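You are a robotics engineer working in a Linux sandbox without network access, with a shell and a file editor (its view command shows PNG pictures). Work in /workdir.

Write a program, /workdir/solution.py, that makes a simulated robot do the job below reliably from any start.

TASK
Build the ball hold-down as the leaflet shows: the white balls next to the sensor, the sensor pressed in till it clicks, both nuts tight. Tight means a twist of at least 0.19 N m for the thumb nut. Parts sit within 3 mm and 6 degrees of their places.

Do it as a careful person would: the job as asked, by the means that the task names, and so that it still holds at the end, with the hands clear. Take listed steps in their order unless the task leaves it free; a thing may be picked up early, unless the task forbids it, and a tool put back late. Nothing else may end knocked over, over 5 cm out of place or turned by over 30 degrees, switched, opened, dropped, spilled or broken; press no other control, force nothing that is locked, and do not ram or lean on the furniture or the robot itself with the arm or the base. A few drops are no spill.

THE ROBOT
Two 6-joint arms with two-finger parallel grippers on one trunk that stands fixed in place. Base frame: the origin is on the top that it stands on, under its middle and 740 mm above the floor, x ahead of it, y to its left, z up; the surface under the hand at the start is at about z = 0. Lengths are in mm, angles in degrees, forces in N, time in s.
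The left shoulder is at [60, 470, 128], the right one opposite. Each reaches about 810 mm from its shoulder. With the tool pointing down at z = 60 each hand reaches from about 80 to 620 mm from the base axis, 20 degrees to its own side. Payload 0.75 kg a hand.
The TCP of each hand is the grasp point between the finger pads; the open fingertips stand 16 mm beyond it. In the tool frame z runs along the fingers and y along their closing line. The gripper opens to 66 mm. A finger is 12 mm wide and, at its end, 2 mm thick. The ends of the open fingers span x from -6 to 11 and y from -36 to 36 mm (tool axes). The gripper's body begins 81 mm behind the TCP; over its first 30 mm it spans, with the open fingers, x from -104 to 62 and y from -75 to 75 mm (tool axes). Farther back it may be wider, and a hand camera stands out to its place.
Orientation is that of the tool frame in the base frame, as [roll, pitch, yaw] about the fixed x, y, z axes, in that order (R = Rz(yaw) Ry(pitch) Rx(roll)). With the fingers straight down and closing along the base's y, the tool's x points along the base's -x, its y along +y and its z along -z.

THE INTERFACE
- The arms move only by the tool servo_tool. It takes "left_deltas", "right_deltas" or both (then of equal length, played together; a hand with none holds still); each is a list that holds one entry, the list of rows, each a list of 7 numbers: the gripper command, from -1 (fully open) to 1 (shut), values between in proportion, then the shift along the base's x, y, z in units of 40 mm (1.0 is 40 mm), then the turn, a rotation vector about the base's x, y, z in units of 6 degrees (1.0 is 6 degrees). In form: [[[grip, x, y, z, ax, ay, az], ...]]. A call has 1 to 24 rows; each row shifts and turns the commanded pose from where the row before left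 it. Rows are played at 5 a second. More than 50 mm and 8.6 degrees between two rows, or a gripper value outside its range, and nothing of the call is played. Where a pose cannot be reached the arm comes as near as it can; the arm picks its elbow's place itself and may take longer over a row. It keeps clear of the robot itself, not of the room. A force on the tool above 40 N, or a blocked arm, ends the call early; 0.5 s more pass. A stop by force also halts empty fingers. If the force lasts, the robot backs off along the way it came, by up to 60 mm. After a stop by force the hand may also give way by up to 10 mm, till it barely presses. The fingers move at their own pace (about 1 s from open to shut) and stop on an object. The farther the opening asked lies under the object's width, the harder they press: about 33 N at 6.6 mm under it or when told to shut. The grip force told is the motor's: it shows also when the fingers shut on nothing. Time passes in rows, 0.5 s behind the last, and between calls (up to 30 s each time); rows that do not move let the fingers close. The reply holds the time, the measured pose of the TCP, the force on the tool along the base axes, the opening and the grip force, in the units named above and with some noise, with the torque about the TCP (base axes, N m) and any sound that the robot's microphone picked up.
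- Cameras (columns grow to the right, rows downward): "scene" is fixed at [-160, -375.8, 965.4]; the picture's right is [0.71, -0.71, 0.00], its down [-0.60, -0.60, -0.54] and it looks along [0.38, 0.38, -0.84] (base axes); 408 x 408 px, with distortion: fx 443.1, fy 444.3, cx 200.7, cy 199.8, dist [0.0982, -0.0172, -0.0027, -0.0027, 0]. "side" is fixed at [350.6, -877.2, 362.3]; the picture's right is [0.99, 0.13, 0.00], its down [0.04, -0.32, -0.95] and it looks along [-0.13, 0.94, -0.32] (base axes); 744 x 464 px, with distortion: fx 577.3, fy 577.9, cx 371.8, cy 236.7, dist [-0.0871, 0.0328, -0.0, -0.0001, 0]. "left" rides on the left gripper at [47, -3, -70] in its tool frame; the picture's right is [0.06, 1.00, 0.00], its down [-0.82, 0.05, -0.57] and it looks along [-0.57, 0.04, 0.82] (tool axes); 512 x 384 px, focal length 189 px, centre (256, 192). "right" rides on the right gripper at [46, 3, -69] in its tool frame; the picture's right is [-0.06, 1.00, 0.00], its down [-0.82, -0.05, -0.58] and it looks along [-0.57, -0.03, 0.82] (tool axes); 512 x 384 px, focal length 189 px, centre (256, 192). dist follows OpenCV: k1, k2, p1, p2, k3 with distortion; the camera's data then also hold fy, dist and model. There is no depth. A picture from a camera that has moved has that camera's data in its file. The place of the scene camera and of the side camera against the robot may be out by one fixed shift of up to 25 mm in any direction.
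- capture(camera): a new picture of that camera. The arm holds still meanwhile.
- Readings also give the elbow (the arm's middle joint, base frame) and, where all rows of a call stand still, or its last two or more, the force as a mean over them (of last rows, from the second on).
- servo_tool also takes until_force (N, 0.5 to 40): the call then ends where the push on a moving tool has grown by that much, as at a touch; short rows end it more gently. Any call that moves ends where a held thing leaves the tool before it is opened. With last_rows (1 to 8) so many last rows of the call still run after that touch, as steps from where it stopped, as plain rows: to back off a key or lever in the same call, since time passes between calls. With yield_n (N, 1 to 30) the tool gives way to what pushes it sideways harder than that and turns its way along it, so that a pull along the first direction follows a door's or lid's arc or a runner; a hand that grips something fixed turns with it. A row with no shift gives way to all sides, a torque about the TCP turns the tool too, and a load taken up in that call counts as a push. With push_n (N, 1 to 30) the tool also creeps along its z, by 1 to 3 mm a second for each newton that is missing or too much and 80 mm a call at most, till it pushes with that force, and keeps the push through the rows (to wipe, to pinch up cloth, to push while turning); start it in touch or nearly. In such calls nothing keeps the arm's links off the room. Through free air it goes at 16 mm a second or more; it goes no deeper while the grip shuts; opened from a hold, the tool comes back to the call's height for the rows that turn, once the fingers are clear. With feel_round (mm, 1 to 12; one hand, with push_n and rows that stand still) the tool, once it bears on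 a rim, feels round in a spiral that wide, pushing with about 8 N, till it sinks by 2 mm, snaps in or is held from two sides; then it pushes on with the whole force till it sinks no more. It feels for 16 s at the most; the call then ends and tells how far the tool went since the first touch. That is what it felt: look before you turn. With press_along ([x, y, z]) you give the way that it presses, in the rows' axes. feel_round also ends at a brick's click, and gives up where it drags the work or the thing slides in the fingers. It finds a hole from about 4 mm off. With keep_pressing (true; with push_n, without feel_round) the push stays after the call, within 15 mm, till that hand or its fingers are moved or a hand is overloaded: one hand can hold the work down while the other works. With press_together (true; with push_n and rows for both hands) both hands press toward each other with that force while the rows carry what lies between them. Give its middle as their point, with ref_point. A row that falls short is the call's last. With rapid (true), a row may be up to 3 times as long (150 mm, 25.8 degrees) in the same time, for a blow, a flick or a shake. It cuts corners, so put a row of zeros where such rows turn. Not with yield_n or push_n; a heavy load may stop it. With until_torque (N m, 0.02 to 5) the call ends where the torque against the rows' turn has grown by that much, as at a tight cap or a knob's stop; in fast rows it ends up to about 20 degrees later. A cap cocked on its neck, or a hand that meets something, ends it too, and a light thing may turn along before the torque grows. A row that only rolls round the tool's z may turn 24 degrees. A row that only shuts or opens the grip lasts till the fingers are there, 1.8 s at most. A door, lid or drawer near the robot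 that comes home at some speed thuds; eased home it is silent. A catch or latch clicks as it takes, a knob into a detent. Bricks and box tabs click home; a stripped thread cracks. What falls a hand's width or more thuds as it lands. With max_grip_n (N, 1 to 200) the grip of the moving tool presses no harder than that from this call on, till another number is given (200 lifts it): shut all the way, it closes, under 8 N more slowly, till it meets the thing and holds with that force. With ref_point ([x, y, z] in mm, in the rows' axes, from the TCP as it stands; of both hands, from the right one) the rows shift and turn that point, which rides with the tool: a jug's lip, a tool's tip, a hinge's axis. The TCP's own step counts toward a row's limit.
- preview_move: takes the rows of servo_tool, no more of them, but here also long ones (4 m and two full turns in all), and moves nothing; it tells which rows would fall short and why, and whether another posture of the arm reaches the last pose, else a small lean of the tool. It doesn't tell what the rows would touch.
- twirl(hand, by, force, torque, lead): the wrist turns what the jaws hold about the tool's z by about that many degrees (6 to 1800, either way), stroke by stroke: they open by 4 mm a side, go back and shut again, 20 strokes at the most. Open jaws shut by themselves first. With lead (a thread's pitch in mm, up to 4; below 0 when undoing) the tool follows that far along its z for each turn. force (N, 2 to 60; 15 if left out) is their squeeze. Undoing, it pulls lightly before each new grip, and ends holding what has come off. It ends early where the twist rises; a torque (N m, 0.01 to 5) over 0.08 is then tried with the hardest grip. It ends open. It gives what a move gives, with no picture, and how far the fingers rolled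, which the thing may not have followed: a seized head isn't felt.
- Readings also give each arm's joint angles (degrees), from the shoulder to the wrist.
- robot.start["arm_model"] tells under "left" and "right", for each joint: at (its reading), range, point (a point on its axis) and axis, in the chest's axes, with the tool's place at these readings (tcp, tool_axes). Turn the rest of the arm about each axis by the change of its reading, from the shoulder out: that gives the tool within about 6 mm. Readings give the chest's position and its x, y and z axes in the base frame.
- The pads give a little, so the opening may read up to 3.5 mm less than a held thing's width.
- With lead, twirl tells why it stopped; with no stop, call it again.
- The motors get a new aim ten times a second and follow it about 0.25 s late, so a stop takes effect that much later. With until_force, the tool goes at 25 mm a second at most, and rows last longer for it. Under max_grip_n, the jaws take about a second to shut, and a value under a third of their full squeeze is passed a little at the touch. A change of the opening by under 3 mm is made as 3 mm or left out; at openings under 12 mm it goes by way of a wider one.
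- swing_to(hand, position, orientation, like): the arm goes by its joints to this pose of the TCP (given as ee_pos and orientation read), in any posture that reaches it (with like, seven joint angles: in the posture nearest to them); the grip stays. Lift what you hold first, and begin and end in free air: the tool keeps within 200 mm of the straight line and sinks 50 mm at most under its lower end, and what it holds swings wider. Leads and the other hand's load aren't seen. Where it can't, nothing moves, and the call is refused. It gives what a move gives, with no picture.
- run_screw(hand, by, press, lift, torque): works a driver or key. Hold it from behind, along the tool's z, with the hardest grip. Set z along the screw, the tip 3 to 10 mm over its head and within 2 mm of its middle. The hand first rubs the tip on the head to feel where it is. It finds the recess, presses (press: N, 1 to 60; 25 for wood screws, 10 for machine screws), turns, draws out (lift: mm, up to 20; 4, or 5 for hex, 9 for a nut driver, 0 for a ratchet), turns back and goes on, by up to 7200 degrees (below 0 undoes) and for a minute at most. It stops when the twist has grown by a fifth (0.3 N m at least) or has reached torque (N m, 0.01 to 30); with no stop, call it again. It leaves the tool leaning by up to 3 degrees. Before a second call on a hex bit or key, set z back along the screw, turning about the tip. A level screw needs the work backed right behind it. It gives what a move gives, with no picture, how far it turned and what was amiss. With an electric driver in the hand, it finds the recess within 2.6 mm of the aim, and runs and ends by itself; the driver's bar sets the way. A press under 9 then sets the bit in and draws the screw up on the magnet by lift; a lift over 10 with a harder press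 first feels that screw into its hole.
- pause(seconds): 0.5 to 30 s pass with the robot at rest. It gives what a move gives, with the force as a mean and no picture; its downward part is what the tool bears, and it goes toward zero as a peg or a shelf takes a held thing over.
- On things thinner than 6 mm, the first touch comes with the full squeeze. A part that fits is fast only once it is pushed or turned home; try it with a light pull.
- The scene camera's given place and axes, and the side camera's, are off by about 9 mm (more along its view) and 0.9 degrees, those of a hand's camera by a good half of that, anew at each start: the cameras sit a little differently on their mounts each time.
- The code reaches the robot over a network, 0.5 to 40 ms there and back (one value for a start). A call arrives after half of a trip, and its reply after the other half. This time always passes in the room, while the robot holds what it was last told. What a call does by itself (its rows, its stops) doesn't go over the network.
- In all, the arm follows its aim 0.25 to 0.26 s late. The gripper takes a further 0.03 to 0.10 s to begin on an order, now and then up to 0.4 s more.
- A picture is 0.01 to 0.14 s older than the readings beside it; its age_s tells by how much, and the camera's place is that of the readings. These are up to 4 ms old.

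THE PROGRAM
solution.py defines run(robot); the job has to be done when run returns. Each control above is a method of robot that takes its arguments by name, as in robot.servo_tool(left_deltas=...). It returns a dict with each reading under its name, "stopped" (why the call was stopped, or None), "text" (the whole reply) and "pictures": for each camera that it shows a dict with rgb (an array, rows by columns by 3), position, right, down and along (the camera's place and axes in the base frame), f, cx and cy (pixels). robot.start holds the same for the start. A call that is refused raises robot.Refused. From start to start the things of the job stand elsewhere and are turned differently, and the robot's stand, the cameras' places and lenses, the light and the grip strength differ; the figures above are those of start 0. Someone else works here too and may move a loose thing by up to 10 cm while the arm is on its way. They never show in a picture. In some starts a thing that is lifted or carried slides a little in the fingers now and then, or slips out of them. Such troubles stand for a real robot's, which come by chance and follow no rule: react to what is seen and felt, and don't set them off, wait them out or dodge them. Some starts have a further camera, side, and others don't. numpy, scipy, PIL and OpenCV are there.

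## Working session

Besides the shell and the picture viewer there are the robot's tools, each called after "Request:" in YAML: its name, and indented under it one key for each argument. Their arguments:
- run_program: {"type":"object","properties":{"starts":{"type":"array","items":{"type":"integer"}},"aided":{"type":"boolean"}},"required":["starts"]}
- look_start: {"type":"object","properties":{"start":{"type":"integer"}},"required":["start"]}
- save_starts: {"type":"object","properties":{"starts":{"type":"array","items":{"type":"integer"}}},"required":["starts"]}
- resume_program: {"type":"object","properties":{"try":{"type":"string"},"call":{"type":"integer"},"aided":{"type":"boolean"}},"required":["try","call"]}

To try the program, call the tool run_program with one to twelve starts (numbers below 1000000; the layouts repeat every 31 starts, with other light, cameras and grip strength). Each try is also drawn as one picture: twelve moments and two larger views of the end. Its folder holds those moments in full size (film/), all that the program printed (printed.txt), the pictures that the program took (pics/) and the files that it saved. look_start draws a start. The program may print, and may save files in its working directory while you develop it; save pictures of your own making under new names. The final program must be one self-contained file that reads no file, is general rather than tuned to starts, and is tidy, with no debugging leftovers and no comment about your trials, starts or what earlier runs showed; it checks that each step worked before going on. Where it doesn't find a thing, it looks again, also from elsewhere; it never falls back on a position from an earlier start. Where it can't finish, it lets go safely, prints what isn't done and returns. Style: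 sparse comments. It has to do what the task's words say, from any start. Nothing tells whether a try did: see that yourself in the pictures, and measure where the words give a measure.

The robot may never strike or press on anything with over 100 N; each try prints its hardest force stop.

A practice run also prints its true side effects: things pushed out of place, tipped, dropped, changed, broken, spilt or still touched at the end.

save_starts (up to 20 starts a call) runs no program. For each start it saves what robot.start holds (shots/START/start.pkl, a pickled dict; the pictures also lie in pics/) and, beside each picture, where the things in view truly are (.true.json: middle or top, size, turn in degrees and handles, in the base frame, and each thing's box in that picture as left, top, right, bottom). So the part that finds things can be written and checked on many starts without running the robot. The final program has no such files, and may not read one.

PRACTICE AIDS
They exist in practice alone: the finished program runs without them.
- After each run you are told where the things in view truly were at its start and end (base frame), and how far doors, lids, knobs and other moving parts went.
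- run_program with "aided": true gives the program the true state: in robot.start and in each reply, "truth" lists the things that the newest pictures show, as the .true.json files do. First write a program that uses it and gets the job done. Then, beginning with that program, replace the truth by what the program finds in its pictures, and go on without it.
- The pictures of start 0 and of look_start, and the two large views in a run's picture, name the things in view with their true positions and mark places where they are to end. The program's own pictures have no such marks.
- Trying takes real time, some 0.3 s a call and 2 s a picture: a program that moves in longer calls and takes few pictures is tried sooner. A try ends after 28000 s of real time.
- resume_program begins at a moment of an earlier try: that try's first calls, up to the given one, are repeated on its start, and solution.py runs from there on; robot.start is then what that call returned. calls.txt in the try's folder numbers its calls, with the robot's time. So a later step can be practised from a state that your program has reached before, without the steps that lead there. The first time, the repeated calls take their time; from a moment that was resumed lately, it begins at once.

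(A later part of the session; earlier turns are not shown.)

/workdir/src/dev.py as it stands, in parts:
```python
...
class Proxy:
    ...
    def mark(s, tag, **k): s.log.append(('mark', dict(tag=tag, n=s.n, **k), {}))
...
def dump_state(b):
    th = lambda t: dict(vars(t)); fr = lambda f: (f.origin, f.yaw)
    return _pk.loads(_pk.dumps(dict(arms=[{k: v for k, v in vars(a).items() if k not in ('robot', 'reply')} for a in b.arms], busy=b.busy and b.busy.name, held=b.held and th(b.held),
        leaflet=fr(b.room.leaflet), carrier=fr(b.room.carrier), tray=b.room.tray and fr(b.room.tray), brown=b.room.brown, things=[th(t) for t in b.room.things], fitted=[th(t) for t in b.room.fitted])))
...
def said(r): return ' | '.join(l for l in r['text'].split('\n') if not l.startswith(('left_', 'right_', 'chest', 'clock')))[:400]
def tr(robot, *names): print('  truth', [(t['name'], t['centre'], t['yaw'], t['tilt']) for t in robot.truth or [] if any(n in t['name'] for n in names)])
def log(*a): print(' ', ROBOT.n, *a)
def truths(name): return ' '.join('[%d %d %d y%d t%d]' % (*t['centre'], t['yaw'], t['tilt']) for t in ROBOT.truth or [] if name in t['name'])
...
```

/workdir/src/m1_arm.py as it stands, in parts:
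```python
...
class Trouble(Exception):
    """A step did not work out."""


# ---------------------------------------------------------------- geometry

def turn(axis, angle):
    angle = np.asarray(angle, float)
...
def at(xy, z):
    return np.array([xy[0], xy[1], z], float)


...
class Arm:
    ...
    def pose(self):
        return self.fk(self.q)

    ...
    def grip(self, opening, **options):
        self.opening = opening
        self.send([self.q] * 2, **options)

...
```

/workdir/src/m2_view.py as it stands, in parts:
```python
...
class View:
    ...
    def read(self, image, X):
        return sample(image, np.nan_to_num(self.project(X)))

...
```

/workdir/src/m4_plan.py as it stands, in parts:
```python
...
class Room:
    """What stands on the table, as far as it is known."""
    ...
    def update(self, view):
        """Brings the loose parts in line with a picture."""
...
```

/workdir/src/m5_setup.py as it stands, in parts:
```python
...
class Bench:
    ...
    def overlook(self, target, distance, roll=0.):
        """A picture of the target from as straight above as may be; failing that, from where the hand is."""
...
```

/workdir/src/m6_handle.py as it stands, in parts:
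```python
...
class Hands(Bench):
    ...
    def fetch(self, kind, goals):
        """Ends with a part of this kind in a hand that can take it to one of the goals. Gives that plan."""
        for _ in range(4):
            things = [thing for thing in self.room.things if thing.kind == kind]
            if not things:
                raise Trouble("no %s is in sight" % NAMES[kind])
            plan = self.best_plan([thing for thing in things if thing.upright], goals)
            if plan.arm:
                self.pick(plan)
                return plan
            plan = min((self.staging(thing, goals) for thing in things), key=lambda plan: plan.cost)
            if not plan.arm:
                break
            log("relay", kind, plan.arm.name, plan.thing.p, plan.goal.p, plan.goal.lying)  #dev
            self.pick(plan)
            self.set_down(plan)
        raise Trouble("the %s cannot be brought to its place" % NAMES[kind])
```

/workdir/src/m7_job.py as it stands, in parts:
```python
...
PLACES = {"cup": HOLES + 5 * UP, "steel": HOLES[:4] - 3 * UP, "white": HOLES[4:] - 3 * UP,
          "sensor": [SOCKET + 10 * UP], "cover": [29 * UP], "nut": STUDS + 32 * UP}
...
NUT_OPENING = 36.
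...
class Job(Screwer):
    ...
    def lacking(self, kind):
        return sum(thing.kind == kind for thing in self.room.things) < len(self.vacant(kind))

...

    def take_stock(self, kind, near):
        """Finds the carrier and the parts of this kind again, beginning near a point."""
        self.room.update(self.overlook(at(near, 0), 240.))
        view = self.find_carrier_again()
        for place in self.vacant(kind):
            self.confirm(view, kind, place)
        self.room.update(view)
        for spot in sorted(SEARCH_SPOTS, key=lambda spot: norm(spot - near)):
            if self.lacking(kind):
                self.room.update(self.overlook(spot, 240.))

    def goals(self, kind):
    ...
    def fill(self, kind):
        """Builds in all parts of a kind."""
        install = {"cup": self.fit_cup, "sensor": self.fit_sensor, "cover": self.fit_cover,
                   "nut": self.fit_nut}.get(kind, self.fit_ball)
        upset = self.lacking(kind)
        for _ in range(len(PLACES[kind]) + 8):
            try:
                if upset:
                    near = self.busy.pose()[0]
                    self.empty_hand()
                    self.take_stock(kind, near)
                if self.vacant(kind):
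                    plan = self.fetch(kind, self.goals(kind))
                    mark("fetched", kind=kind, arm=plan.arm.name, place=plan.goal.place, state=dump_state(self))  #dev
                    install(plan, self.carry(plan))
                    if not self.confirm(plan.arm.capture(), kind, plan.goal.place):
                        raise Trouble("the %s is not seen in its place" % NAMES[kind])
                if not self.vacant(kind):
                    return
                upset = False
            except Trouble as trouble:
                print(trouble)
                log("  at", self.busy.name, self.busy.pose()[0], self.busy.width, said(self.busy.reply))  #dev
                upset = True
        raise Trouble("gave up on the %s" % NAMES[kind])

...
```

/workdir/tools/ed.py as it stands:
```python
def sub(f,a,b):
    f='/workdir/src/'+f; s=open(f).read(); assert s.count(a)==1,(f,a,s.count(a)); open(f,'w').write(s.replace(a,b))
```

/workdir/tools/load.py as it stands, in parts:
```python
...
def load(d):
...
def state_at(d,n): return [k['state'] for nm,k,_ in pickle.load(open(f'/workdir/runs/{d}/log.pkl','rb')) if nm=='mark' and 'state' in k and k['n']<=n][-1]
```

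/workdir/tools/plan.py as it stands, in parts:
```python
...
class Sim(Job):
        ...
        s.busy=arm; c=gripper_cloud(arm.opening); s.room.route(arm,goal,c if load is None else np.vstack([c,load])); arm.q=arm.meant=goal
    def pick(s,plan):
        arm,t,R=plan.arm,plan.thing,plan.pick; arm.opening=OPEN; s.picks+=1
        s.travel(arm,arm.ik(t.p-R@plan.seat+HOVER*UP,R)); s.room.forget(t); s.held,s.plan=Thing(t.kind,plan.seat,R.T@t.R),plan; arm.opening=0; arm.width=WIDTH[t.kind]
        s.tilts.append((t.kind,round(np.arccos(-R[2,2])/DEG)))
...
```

View /workdir/v/a.png

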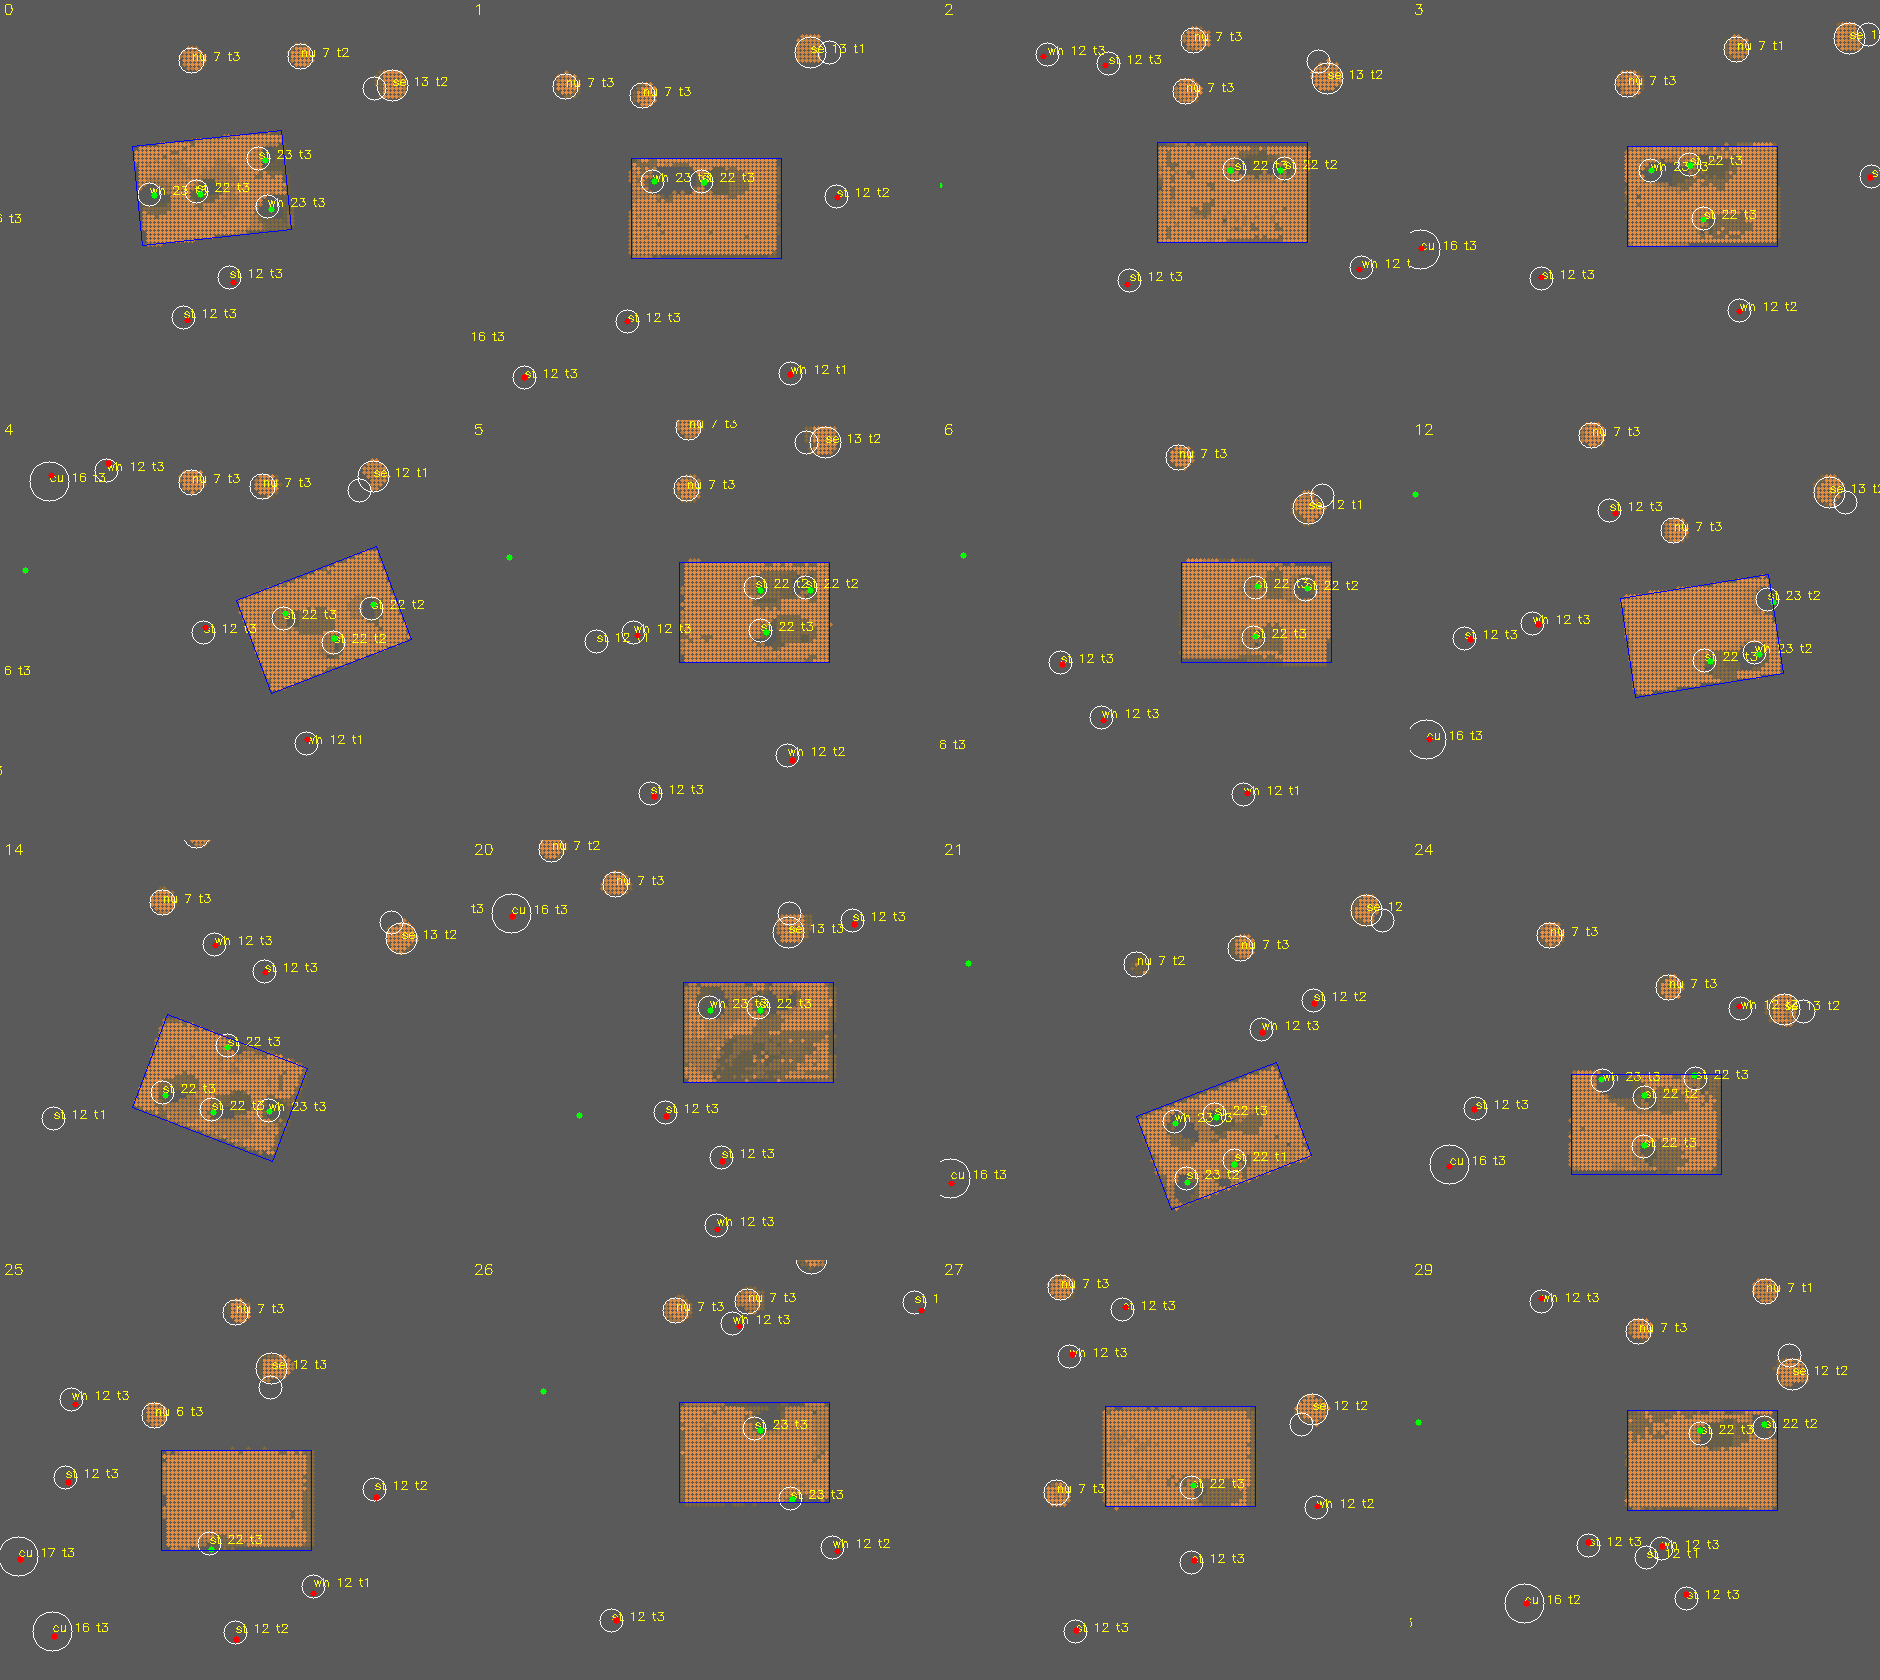

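```bash
cd /workdir/tools; python - <<'E'
from ed import sub
sub('m1_arm.py','''    """A step did not work out."""
''','''    """A step did not work out."""


class DeadEnd(Trouble):
    """Nothing could even be tried."""
''')
f='m6_handle.py'
sub(f,'raise Trouble("no %s is in sight"','raise DeadEnd("no %s is in sight"')
sub(f,'''            if not plan.arm:
                break
''','''            if not plan.arm:
                for thing in things:
                    self.room.update(self.overlook(thing.p, 180.))
                break
''')
sub(f,'raise Trouble("the %s cannot be brought','raise DeadEnd("the %s cannot be brought')
f='m7_job.py'
sub(f,'''    def take_stock(self, kind, near):''','''    def take_stock(self, kind, near, roll):''')
sub(f,'''        self.room.update(self.overlook(at(near, 0), 240.))
''','''        self.room.update(self.overlook(at(near, 0), 240., roll))
''')
sub(f,'''                self.room.update(self.overlook(spot, 240.))
''','''                self.room.update(self.overlook(spot, 240., roll))
''')
sub(f,'''        upset = self.lacking(kind)
        for _ in range(len(PLACES[kind]) + 8):
''','''        upset, rolls = self.lacking(kind), [0., 1.3, -1.3]
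        for _ in range(len(PLACES[kind]) + 10):
''')
sub(f,'self.take_stock(kind, near)','self.take_stock(kind, near, rolls[0])')
sub(f,'''                upset = True
        raise''','''                upset, rolls = True, rolls[isinstance(trouble, DeadEnd):]
                if not rolls:
                    break
        raise''')
sub('dev.py',"def log(*a): print(' ', ROBOT.n, *a)","def log(*a): print(' ', ROBOT.n, *a, file=open('log.txt', 'a'))")
sub(f,'''                log("  at", self.busy.name, self.busy.pose()[0], self.busy.width, said(self.busy.reply))  #dev
''','''                log("TROUBLE", trouble, self.busy.name, self.busy.pose()[0], self.busy.width, self.busy.reply["stopped"])  #dev
                mark("trouble", text=str(trouble), state=dump_state(self))  #dev
''')
sub(f,'''                print(trouble)
                self.busy.grip(NUT_OPENING)
''','''                print(trouble)
                log("TROUBLE", trouble, self.busy.name, self.busy.pose()[0], self.busy.width, self.busy.reply["stopped"])  #dev
                self.busy.grip(NUT_OPENING)
''')
s=open('plan.py').read().replace("    def pick(s,plan):","    def overlook(s,*a): raise DeadEnd('no plan')\n    def pick(s,plan):"); open('plan.py','w').write(s)
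E
cd ..; ./build.sh x0.py
cd tools; (python plan.py '[0,1,2]' > ../v/plan.txt 2>&1 &)
```

```text
1824 ../solution.py
```

Request:
run_program:
  starts: [0,1,2,3,4,5]
  aided: true

```text
start 0: the program ran to its end; ended at 861 s after 530 calls; force stops 0; side effects: none; picture: runs/034_start0/film.png
truly, at the start (base frame, mm): ball carrier middle [332.0, 40.0, 31.0], turned -90.0 degrees; ball cup middle [237.0, 53.0, 11.0], turned -2.0 degrees; ball cup middle [425.0, 87.0, 11.0], turned -97.0 degrees; ball cup middle [131.0, 79.0, 11.0], turned -92.0 degrees; ball cup middle [95.0, 288.0, 11.0], turned -65.0 degrees; ball cup middle [395.0, 256.0, 11.0], turned 5.0 degrees; ball cup middle [189.0, 254.0, 11.0], turned -124.0 degrees; steel ball middle [266.0, -180.0, 25.0], turned -56.0 degrees; steel ball middle [140.0, -167.0, 13.0], turned -153.0 degrees; steel ball middle [300.0, -245.0, 22.0], turned -84.0 degrees; steel ball middle [178.0, -213.0, 13.0], turned 92.0 degrees; nylon ball middle [265.0, -134.0, 25.0], turned -29.0 degrees; nylon ball middle [251.0, -251.0, 22.0], turned -84.0 degrees; ball cover middle [373.0, 412.0, 14.0], turned -35.0 degrees; thumb nut middle [397.0, -177.0, 7.0], turned -144.0 degrees; thumb nut middle [401.0, -284.0, 7.0], turned 128.0 degrees
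truly, at the end (base frame, mm): ball carrier middle [323.0, 39.0, 31.0], turned -92.0 degrees; ball cup middle [295.0, 5.0, 25.0], turned -46.0 degrees; ball cup middle [351.0, 58.0, 25.0], turned -149.0 degrees; ball cup middle [349.0, 3.0, 25.0], turned -79.0 degrees; ball cup middle [298.0, 113.0, 25.0], turned -118.0 degrees; ball cup middle [297.0, 59.0, 25.0], turned -17.0 degrees; ball cup middle [352.0, 111.0, 25.0], turned -117.0 degrees; steel ball middle [298.0, 113.0, 23.0], turned -74.0 degrees; steel ball middle [351.0, 58.0, 23.0], turned 163.0 degrees; steel ball middle [297.0, 59.0, 23.0], turned -41.0 degrees; steel ball middle [352.0, 111.0, 23.0], turned 144.0 degrees; nylon ball middle [295.0, 5.0, 23.0], turned 9.0 degrees; nylon ball middle [349.0, 3.0, 23.0], turned -59.0 degrees; ball cover middle [323.0, 59.0, 54.0], turned -92.0 degrees; thumb nut middle [326.0, 152.0, 52.0], turned 175.0 degrees; thumb nut middle [321.0, -36.0, 52.0], turned 159.0 degrees
all steps gone through

start 1: the program ran to its end; ended at 418 s after 237 calls; force stops 0; side effects: none; picture: runs/034_start1/film.png
truly, at the start (base frame, mm): ball carrier middle [265.0, 32.0, 31.0], turned -92.0 degrees; ball cup middle [-45.0, 203.0, 11.0], turned -158.0 degrees; ball cup middle [376.0, 97.0, 11.0], turned -93.0 degrees; ball cup middle [120.0, 43.0, 11.0], turned -59.0 degrees; ball cup middle [23.0, 155.0, 11.0], turned -168.0 degrees; ball cup middle [-19.0, 307.0, 11.0], turned 164.0 degrees; ball cup middle [385.0, 175.0, 11.0], turned -153.0 degrees; steel ball middle [278.0, -214.0, 22.0], turned -91.0 degrees; steel ball middle [83.0, -34.0, 13.0], turned 50.0 degrees; steel ball middle [263.0, -347.0, 13.0], turned 8.0 degrees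; steel ball middle [139.0, -137.0, 13.0], turned -28.0 degrees; nylon ball middle [279.0, -164.0, 22.0], turned -91.0 degrees; nylon ball middle [86.0, -300.0, 13.0], turned 10.0 degrees; ball cover middle [445.0, 404.0, 14.0], turned 68.0 degrees; thumb nut middle [375.0, -76.0, 7.0], turned -65.0 degrees; thumb nut middle [365.0, -153.0, 7.0], turned 53.0 degrees
truly, at the end (base frame, mm): ball carrier middle [265.0, 32.0, 31.0], turned -92.0 degrees; ball cup middle [295.0, 104.0, 25.0], turned -149.0 degrees; ball cup middle [238.0, 53.0, 25.0], turned -23.0 degrees; ball cup middle [290.0, -3.0, 25.0], turned -29.0 degrees; ball cup middle [293.0, 51.0, 25.0], turned 130.0 degrees; ball cup middle [240.0, 106.0, 25.0], turned 154.0 degrees; ball cup middle [236.0, -2.0, 25.0], turned -93.0 degrees; steel ball middle [240.0, 106.0, 23.0], turned -111.0 degrees; steel ball middle [689.0, 256.0, 13.0], turned -164.0 degrees; steel ball middle [238.0, 53.0, 23.0], turned 67.0 degrees; steel ball middle [293.0, 51.0, 23.0], turned -5.0 degrees; nylon ball middle [278.0, -164.0, 22.0], turned -91.0 degrees; nylon ball middle [86.0, -300.0, 13.0], turned 10.0 degrees; ball cover middle [445.0, 404.0, 14.0], turned 68.0 degrees; thumb nut middle [375.0, -76.0, 7.0], turned -65.0 degrees; thumb nut middle [365.0, -153.0, 7.0], turned 53.0 degrees
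the steel ball is not seen in its place
the steel ball cannot be brought to its place
the steel ball cannot be brought to its place
the steel ball cannot be brought to its place
gave up on the steel ball
not done: the steel balls, the white balls, the sensor, pressing the sensor home, the cover, the nuts, tightening the nuts

start 2: the program ran to its end; ended at 779 s after 451 calls; force stops 0; side effects: none; picture: runs/034_start2/film.png
truly, at the start (base frame, mm): ball carrier middle [275.0, 21.0, 31.0], turned 90.0 degrees; ball cup middle [110.0, 206.0, 11.0], turned -2.0 degrees; ball cup middle [328.0, 275.0, 11.0], turned -156.0 degrees; ball cup middle [135.0, 338.0, 11.0], turned 71.0 degrees; ball cup middle [267.0, 351.0, 11.0], turned -36.0 degrees; ball cup middle [174.0, 211.0, 11.0], turned -98.0 degrees; ball cup middle [323.0, 194.0, 11.0], turned 1.0 degrees; steel ball middle [290.0, -270.0, 22.0], turned -90.0 degrees; steel ball middle [395.0, -145.0, 13.0], turned 180.0 degrees; steel ball middle [290.0, -320.0, 22.0], turned -90.0 degrees; steel ball middle [176.0, -167.0, 13.0], turned 118.0 degrees; nylon ball middle [404.0, -83.0, 13.0], turned 69.0 degrees; nylon ball middle [191.0, -399.0, 13.0], turned -126.0 degrees; ball cover middle [488.0, 257.0, 14.0], turned -36.0 degrees; thumb nut middle [419.0, -231.0, 7.0], turned -133.0 degrees; thumb nut middle [367.0, -223.0, 7.0], turned -13.0 degrees
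truly, at the end (base frame, mm): ball carrier middle [279.0, 19.0, 31.0], turned 87.0 degrees; ball cup middle [254.0, 55.0, 25.0], turned -59.0 degrees; ball cup middle [308.0, 52.0, 25.0], turned -179.0 degrees; ball cup middle [303.0, -56.0, 25.0], turned 174.0 degrees; ball cup middle [249.0, -53.0, 25.0], turned -81.0 degrees; ball cup middle [305.0, -2.0, 25.0], turned -122.0 degrees; ball cup middle [252.0, 0.0, 25.0], turned 8.0 degrees; steel ball middle [252.0, 0.0, 23.0], turned -113.0 degrees; steel ball middle [249.0, -53.0, 23.0], turned 122.0 degrees; steel ball middle [303.0, -56.0, 23.0], turned -70.0 degrees; steel ball middle [305.0, -2.0, 23.0], turned 75.0 degrees; nylon ball middle [308.0, 52.0, 23.0], turned -51.0 degrees; nylon ball middle [254.0, 55.0, 23.0], turned -126.0 degrees; ball cover middle [278.0, -1.0, 54.0], turned 87.0 degrees; thumb nut middle [419.0, -231.0, 7.0], turned -133.0 degrees; thumb nut middle [367.0, -223.0, 7.0], turned -13.0 degrees
the cover is not seen in its place
no cover is in sight
no cover is in sight
no cover is in sight
gave up on the cover
not done: the cover, the nuts, tightening the nuts

start 3: the program ran to its end; ended at 694 s after 364 calls; force stops 0; side effects: none; picture: runs/034_start3/film.png
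truly, at the start (base frame, mm): ball carrier middle [334.0, 28.0, 31.0], turned -85.0 degrees; ball cup middle [497.0, 269.0, 11.0], turned -42.0 degrees; ball cup middle [212.0, 9.0, 11.0], turned 37.0 degrees; ball cup middle [196.0, 366.0, 11.0], turned -130.0 degrees; ball cup middle [181.0, 81.0, 11.0], turned -45.0 degrees; ball cup middle [226.0, 264.0, 11.0], turned -20.0 degrees; ball cup middle [288.0, 352.0, 11.0], turned 146.0 degrees; steel ball middle [295.0, -260.0, 25.0], turned -178.0 degrees; steel ball middle [183.0, -111.0, 13.0], turned 3.0 degrees; steel ball middle [283.0, -440.0, 13.0], turned -124.0 degrees; steel ball middle [241.0, -273.0, 22.0], turned -89.0 degrees; nylon ball middle [290.0, -221.0, 22.0], turned -89.0 degrees; nylon ball middle [149.0, -309.0, 13.0], turned -36.0 degrees; ball cover middle [382.0, 290.0, 14.0], turned -89.0 degrees; thumb nut middle [377.0, -200.0, 7.0], turned 38.0 degrees; thumb nut middle [412.0, -308.0, 7.0], turned -152.0 degrees
truly, at the end (base frame, mm): ball carrier middle [334.0, 28.0, 31.0], turned -85.0 degrees; ball cup middle [301.0, 99.0, 25.0], turned -175.0 degrees; ball cup middle [364.0, -4.0, 25.0], turned -33.0 degrees; ball cup middle [359.0, 49.0, 25.0], turned 140.0 degrees; ball cup middle [310.0, -9.0, 25.0], turned -34.0 degrees; ball cup middle [305.0, 46.0, 25.0], turned -30.0 degrees; ball cup middle [355.0, 103.0, 25.0], turned 76.0 degrees; steel ball middle [355.0, 103.0, 23.0], turned 144.0 degrees; steel ball middle [305.0, 46.0, 23.0], turned 19.0 degrees; steel ball middle [359.0, 49.0, 23.0], turned -41.0 degrees; steel ball middle [301.0, 99.0, 23.0], turned -46.0 degrees; nylon ball middle [310.0, -9.0, 23.0], turned -26.0 degrees; nylon ball middle [364.0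, -4.0, 23.0], turned 5.0 degrees; ball cover middle [382.0, 290.0, 14.0], turned -89.0 degrees; thumb nut middle [377.0, -200.0, 7.0], turned 38.0 degrees; thumb nut middle [412.0, -308.0, 7.0], turned -152.0 degrees
the fingers did not get down to the cup
the sensor is not where it was seen
the sensor is not where it was seen
the sensor is not where it was seen
the sensor is not where it was seen
the sensor is not where it was seen
the sensor is not where it was seen
the sensor is not where it was seen
the sensor is not where it was seen
the sensor is not where it was seen
the sensor is not where it was seen
the sensor is not where it was seen
gave up on the sensor
not done: the sensor, pressing the sensor home, the cover, the nuts, tightening the nuts

start 4: the program ran to its end; ended at 832 s after 516 calls; force stops 0; side effects: none; picture: runs/034_start4/film.png
truly, at the start (base frame, mm): ball carrier middle [310.0, -5.0, 31.0], turned -90.0 degrees; ball cup middle [110.0, 75.0, 11.0], turned 82.0 degrees; ball cup middle [405.0, -31.0, 11.0], turned -62.0 degrees; ball cup middle [211.0, 46.0, 11.0], turned -22.0 degrees; ball cup middle [140.0, 289.0, 11.0], turned -66.0 degrees; ball cup middle [169.0, 368.0, 11.0], turned -18.0 degrees; ball cup middle [274.0, 468.0, 11.0], turned 97.0 degrees; steel ball middle [267.0, -265.0, 25.0], turned 122.0 degrees; steel ball middle [253.0, -185.0, 13.0], turned -94.0 degrees; steel ball middle [276.0, -353.0, 25.0], turned -1.0 degrees; steel ball middle [242.0, -314.0, 22.0], turned -69.0 degrees; nylon ball middle [417.0, -88.0, 13.0], turned -11.0 degrees; nylon ball middle [141.0, -287.0, 13.0], turned 162.0 degrees; ball cover middle [464.0, 362.0, 14.0], turned -89.0 degrees; thumb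 nut middle [404.0, -173.0, 7.0], turned -68.0 degrees; thumb nut middle [399.0, -246.0, 7.0], turned 32.0 degrees
truly, at the end (base frame, mm): ball carrier middle [315.0, -3.0, 31.0], turned -94.0 degrees; ball cup middle [344.0, 14.0, 25.0], turned 100.0 degrees; ball cup middle [286.0, -37.0, 25.0], turned -85.0 degrees; ball cup middle [340.0, -40.0, 25.0], turned 32.0 degrees; ball cup middle [347.0, 68.0, 25.0], turned -73.0 degrees; ball cup middle [292.0, 72.0, 25.0], turned -106.0 degrees; ball cup middle [290.0, 18.0, 25.0], turned 72.0 degrees; steel ball middle [344.0, 14.0, 23.0], turned 144.0 degrees; steel ball middle [290.0, 18.0, 23.0], turned -172.0 degrees; steel ball middle [292.0, 72.0, 23.0], turned 86.0 degrees; steel ball middle [347.0, 68.0, 23.0], turned -34.0 degrees; nylon ball middle [286.0, -37.0, 23.0], turned 9.0 degrees; nylon ball middle [340.0, -40.0, 23.0], turned 157.0 degrees; ball cover middle [317.0, 15.0, 54.0], turned -94.0 degrees; thumb nut middle [311.0, -78.0, 58.0], turned -102.0 degrees; thumb nut middle [322.0, 110.0, 52.0], turned -30.0 degrees
the fingers did not get down to the sensor
the sensor is not where it was seen
the nut is not seen on its stud
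the nut is not seen on its stud
the nut is not seen on its stud
the nut is not seen on its stud
gave up on tightening a nut
not done: tightening the nuts

start 5: the program ran to its end; ended at 1103 s after 829 calls; force stops 0; side effects: none; picture: runs/034_start5/film.png
truly, at the start (base frame, mm): ball carrier middle [323.0, -19.0, 31.0], turned 22.0 degrees; ball cup middle [230.0, 301.0, 11.0], turned -72.0 degrees; ball cup middle [106.0, 137.0, 11.0], turned -160.0 degrees; ball cup middle [96.0, 248.0, 11.0], turned 105.0 degrees; ball cup middle [328.0, 167.0, 11.0], turned 84.0 degrees; ball cup middle [188.0, 429.0, 11.0], turned -67.0 degrees; ball cup middle [178.0, 223.0, 11.0], turned -26.0 degrees; steel ball middle [290.0, -270.0, 22.0], turned -90.0 degrees; steel ball middle [84.0, -164.0, 13.0], turned 119.0 degrees; steel ball middle [290.0, -320.0, 22.0], turned -90.0 degrees; steel ball middle [248.0, -276.0, 25.0], turned -4.0 degrees; nylon ball middle [245.0, -147.0, 13.0], turned 72.0 degrees; nylon ball middle [120.0, -302.0, 13.0], turned 133.0 degrees; ball cover middle [461.0, 341.0, 14.0], turned 90.0 degrees; thumb nut middle [451.0, -202.0, 7.0], turned -156.0 degrees; thumb nut middle [385.0, -199.0, 7.0], turned 91.0 degrees
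truly, at the end (base frame, mm): ball carrier middle [325.0, -23.0, 31.0], turned 20.0 degrees; ball cup middle [315.0, -56.0, 25.0], turned -104.0 degrees; ball cup middle [348.0, 14.0, 25.0], turned -93.0 degrees; ball cup middle [265.0, -73.0, 25.0], turned -12.0 degrees; ball cup middle [297.0, -5.0, 25.0], turned 83.0 degrees; ball cup middle [366.0, -37.0, 25.0], turned 9.0 degrees; ball cup middle [246.0, -23.0, 25.0], turned -102.0 degrees; steel ball middle [246.0, -23.0, 23.0], turned -107.0 degrees; steel ball middle [315.0, -56.0, 23.0], turned 117.0 degrees; steel ball middle [265.0, -73.0, 23.0], turned -98.0 degrees; steel ball middle [297.0, -5.0, 23.0], turned 86.0 degrees; nylon ball middle [366.0, -37.0, 23.0], turned 27.0 degrees; nylon ball middle [348.0, 14.0, 23.0], turned 66.0 degrees; ball cover middle [306.0, -30.0, 54.0], turned -160.0 degrees; thumb nut middle [332.0, 192.0, 7.0], turned 167.0 degrees; thumb nut middle [218.0, -62.0, 58.0], turned 160.0 degrees
the nut does not go onto the stud
the nut does not go onto the stud
the nut does not go onto the stud
the nut does not go onto the stud
the left arm was stopped on its way
the nut has turned between the fingers
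the nut has turned between the fingers
the nut has turned between the fingers
the fingers did not get down to the nut
the nut has turned between the fingers
the nut has turned between the fingers
gave up on the nut
not done: the nuts, tightening the nuts
```

```bash
cd /workdir; ls; wc -l src/*.py tools/*.py; cat v/plan.txt | tail -30
```

```text
__pycache__
build.sh
pics
runs
shots
solution.py
src
start0
tools
v
     3 src/ck.py
    47 src/dev.py
   287 src/m1_arm.py
   315 src/m2_view.py
   263 src/m3_parts.py
   173 src/m4_plan.py
   124 src/m5_setup.py
   271 src/m6_handle.py
   344 src/m7_job.py
     0 src/x0.py
     8 src/x1.py
     8 src/x2.py
    36 src/x3.py
    49 src/x4.py
    34 src/x5.py
    16 tools/a.py
    16 tools/an3.py
    29 tools/an4.py
    36 tools/an5.py
    43 tools/an6.py
    43 tools/an7.py
    23 tools/b.py
    37 tools/cal.py
     6 tools/ck.py
    19 tools/common.py
    23 tools/det.py
    27 tools/det2.py
    24 tools/e2.py
    43 tools/e3.py
    33 tools/e4.py
     2 tools/ed.py
    39 tools/explib.py
    27 tools/fake.py
    36 tools/fr.py
    26 tools/geo1.py
    62 tools/geo2.py
    18 tools/joints.py
    23 tools/k.py
    25 tools/kin.py
   109 tools/load.py
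    31 tools/nutk.py
    54 tools/plan.py
    28 tools/plans.py
    26 tools/t.py
    14 tools/tr.py
    70 tools/vis.py
    14 tools/wm.py
  2984 total
0 0 18 13s ok sweeps [300. 300.]
1 0 19 27s ok sweeps [300. 300.]
1 2 11 13s no plan [([12.0, -370.0, 12.0], [-426.0, -286.0], 155)] leaflet (array([438., -84.,   0.]), 0)
2 0 18 13s ok sweeps [300. 300.]
3 0 18 13s ok sweeps [300. 300.]
4 0 18 18s ok sweeps [300. 300.]
5 0 18 20s ok sweeps [300. 300.]
5 2 11 11s no plan [([115.0, -372.0, 12.0], [-393.0, -337.0], 65)] leaflet (array([530., -64.,   0.]), -4)
6 0 17 9s ok sweeps [300. 300.]
12 0 18 16s ok sweeps [130. 300.]
14 0 18 17s ok sweeps [300. 300.]
20 0 17 9s ok sweeps [300. 230.]
21 0 18 8s ok sweeps [300. 300.]
24 0 18 17s ok sweeps [300. 300.]
25 0 20 26s ok sweeps [130. 300.]
26 0 17 8s ok sweeps [300. 300.]
27 0 18 21s ok sweeps [300. 300.]
29 0 16 56s the sensor cannot be brought to its place [([140.0, -120.0, 28.0], [-326.0, 28.0], 70)] leaflet (array([ 466., -148.,    0.]), 0)
```

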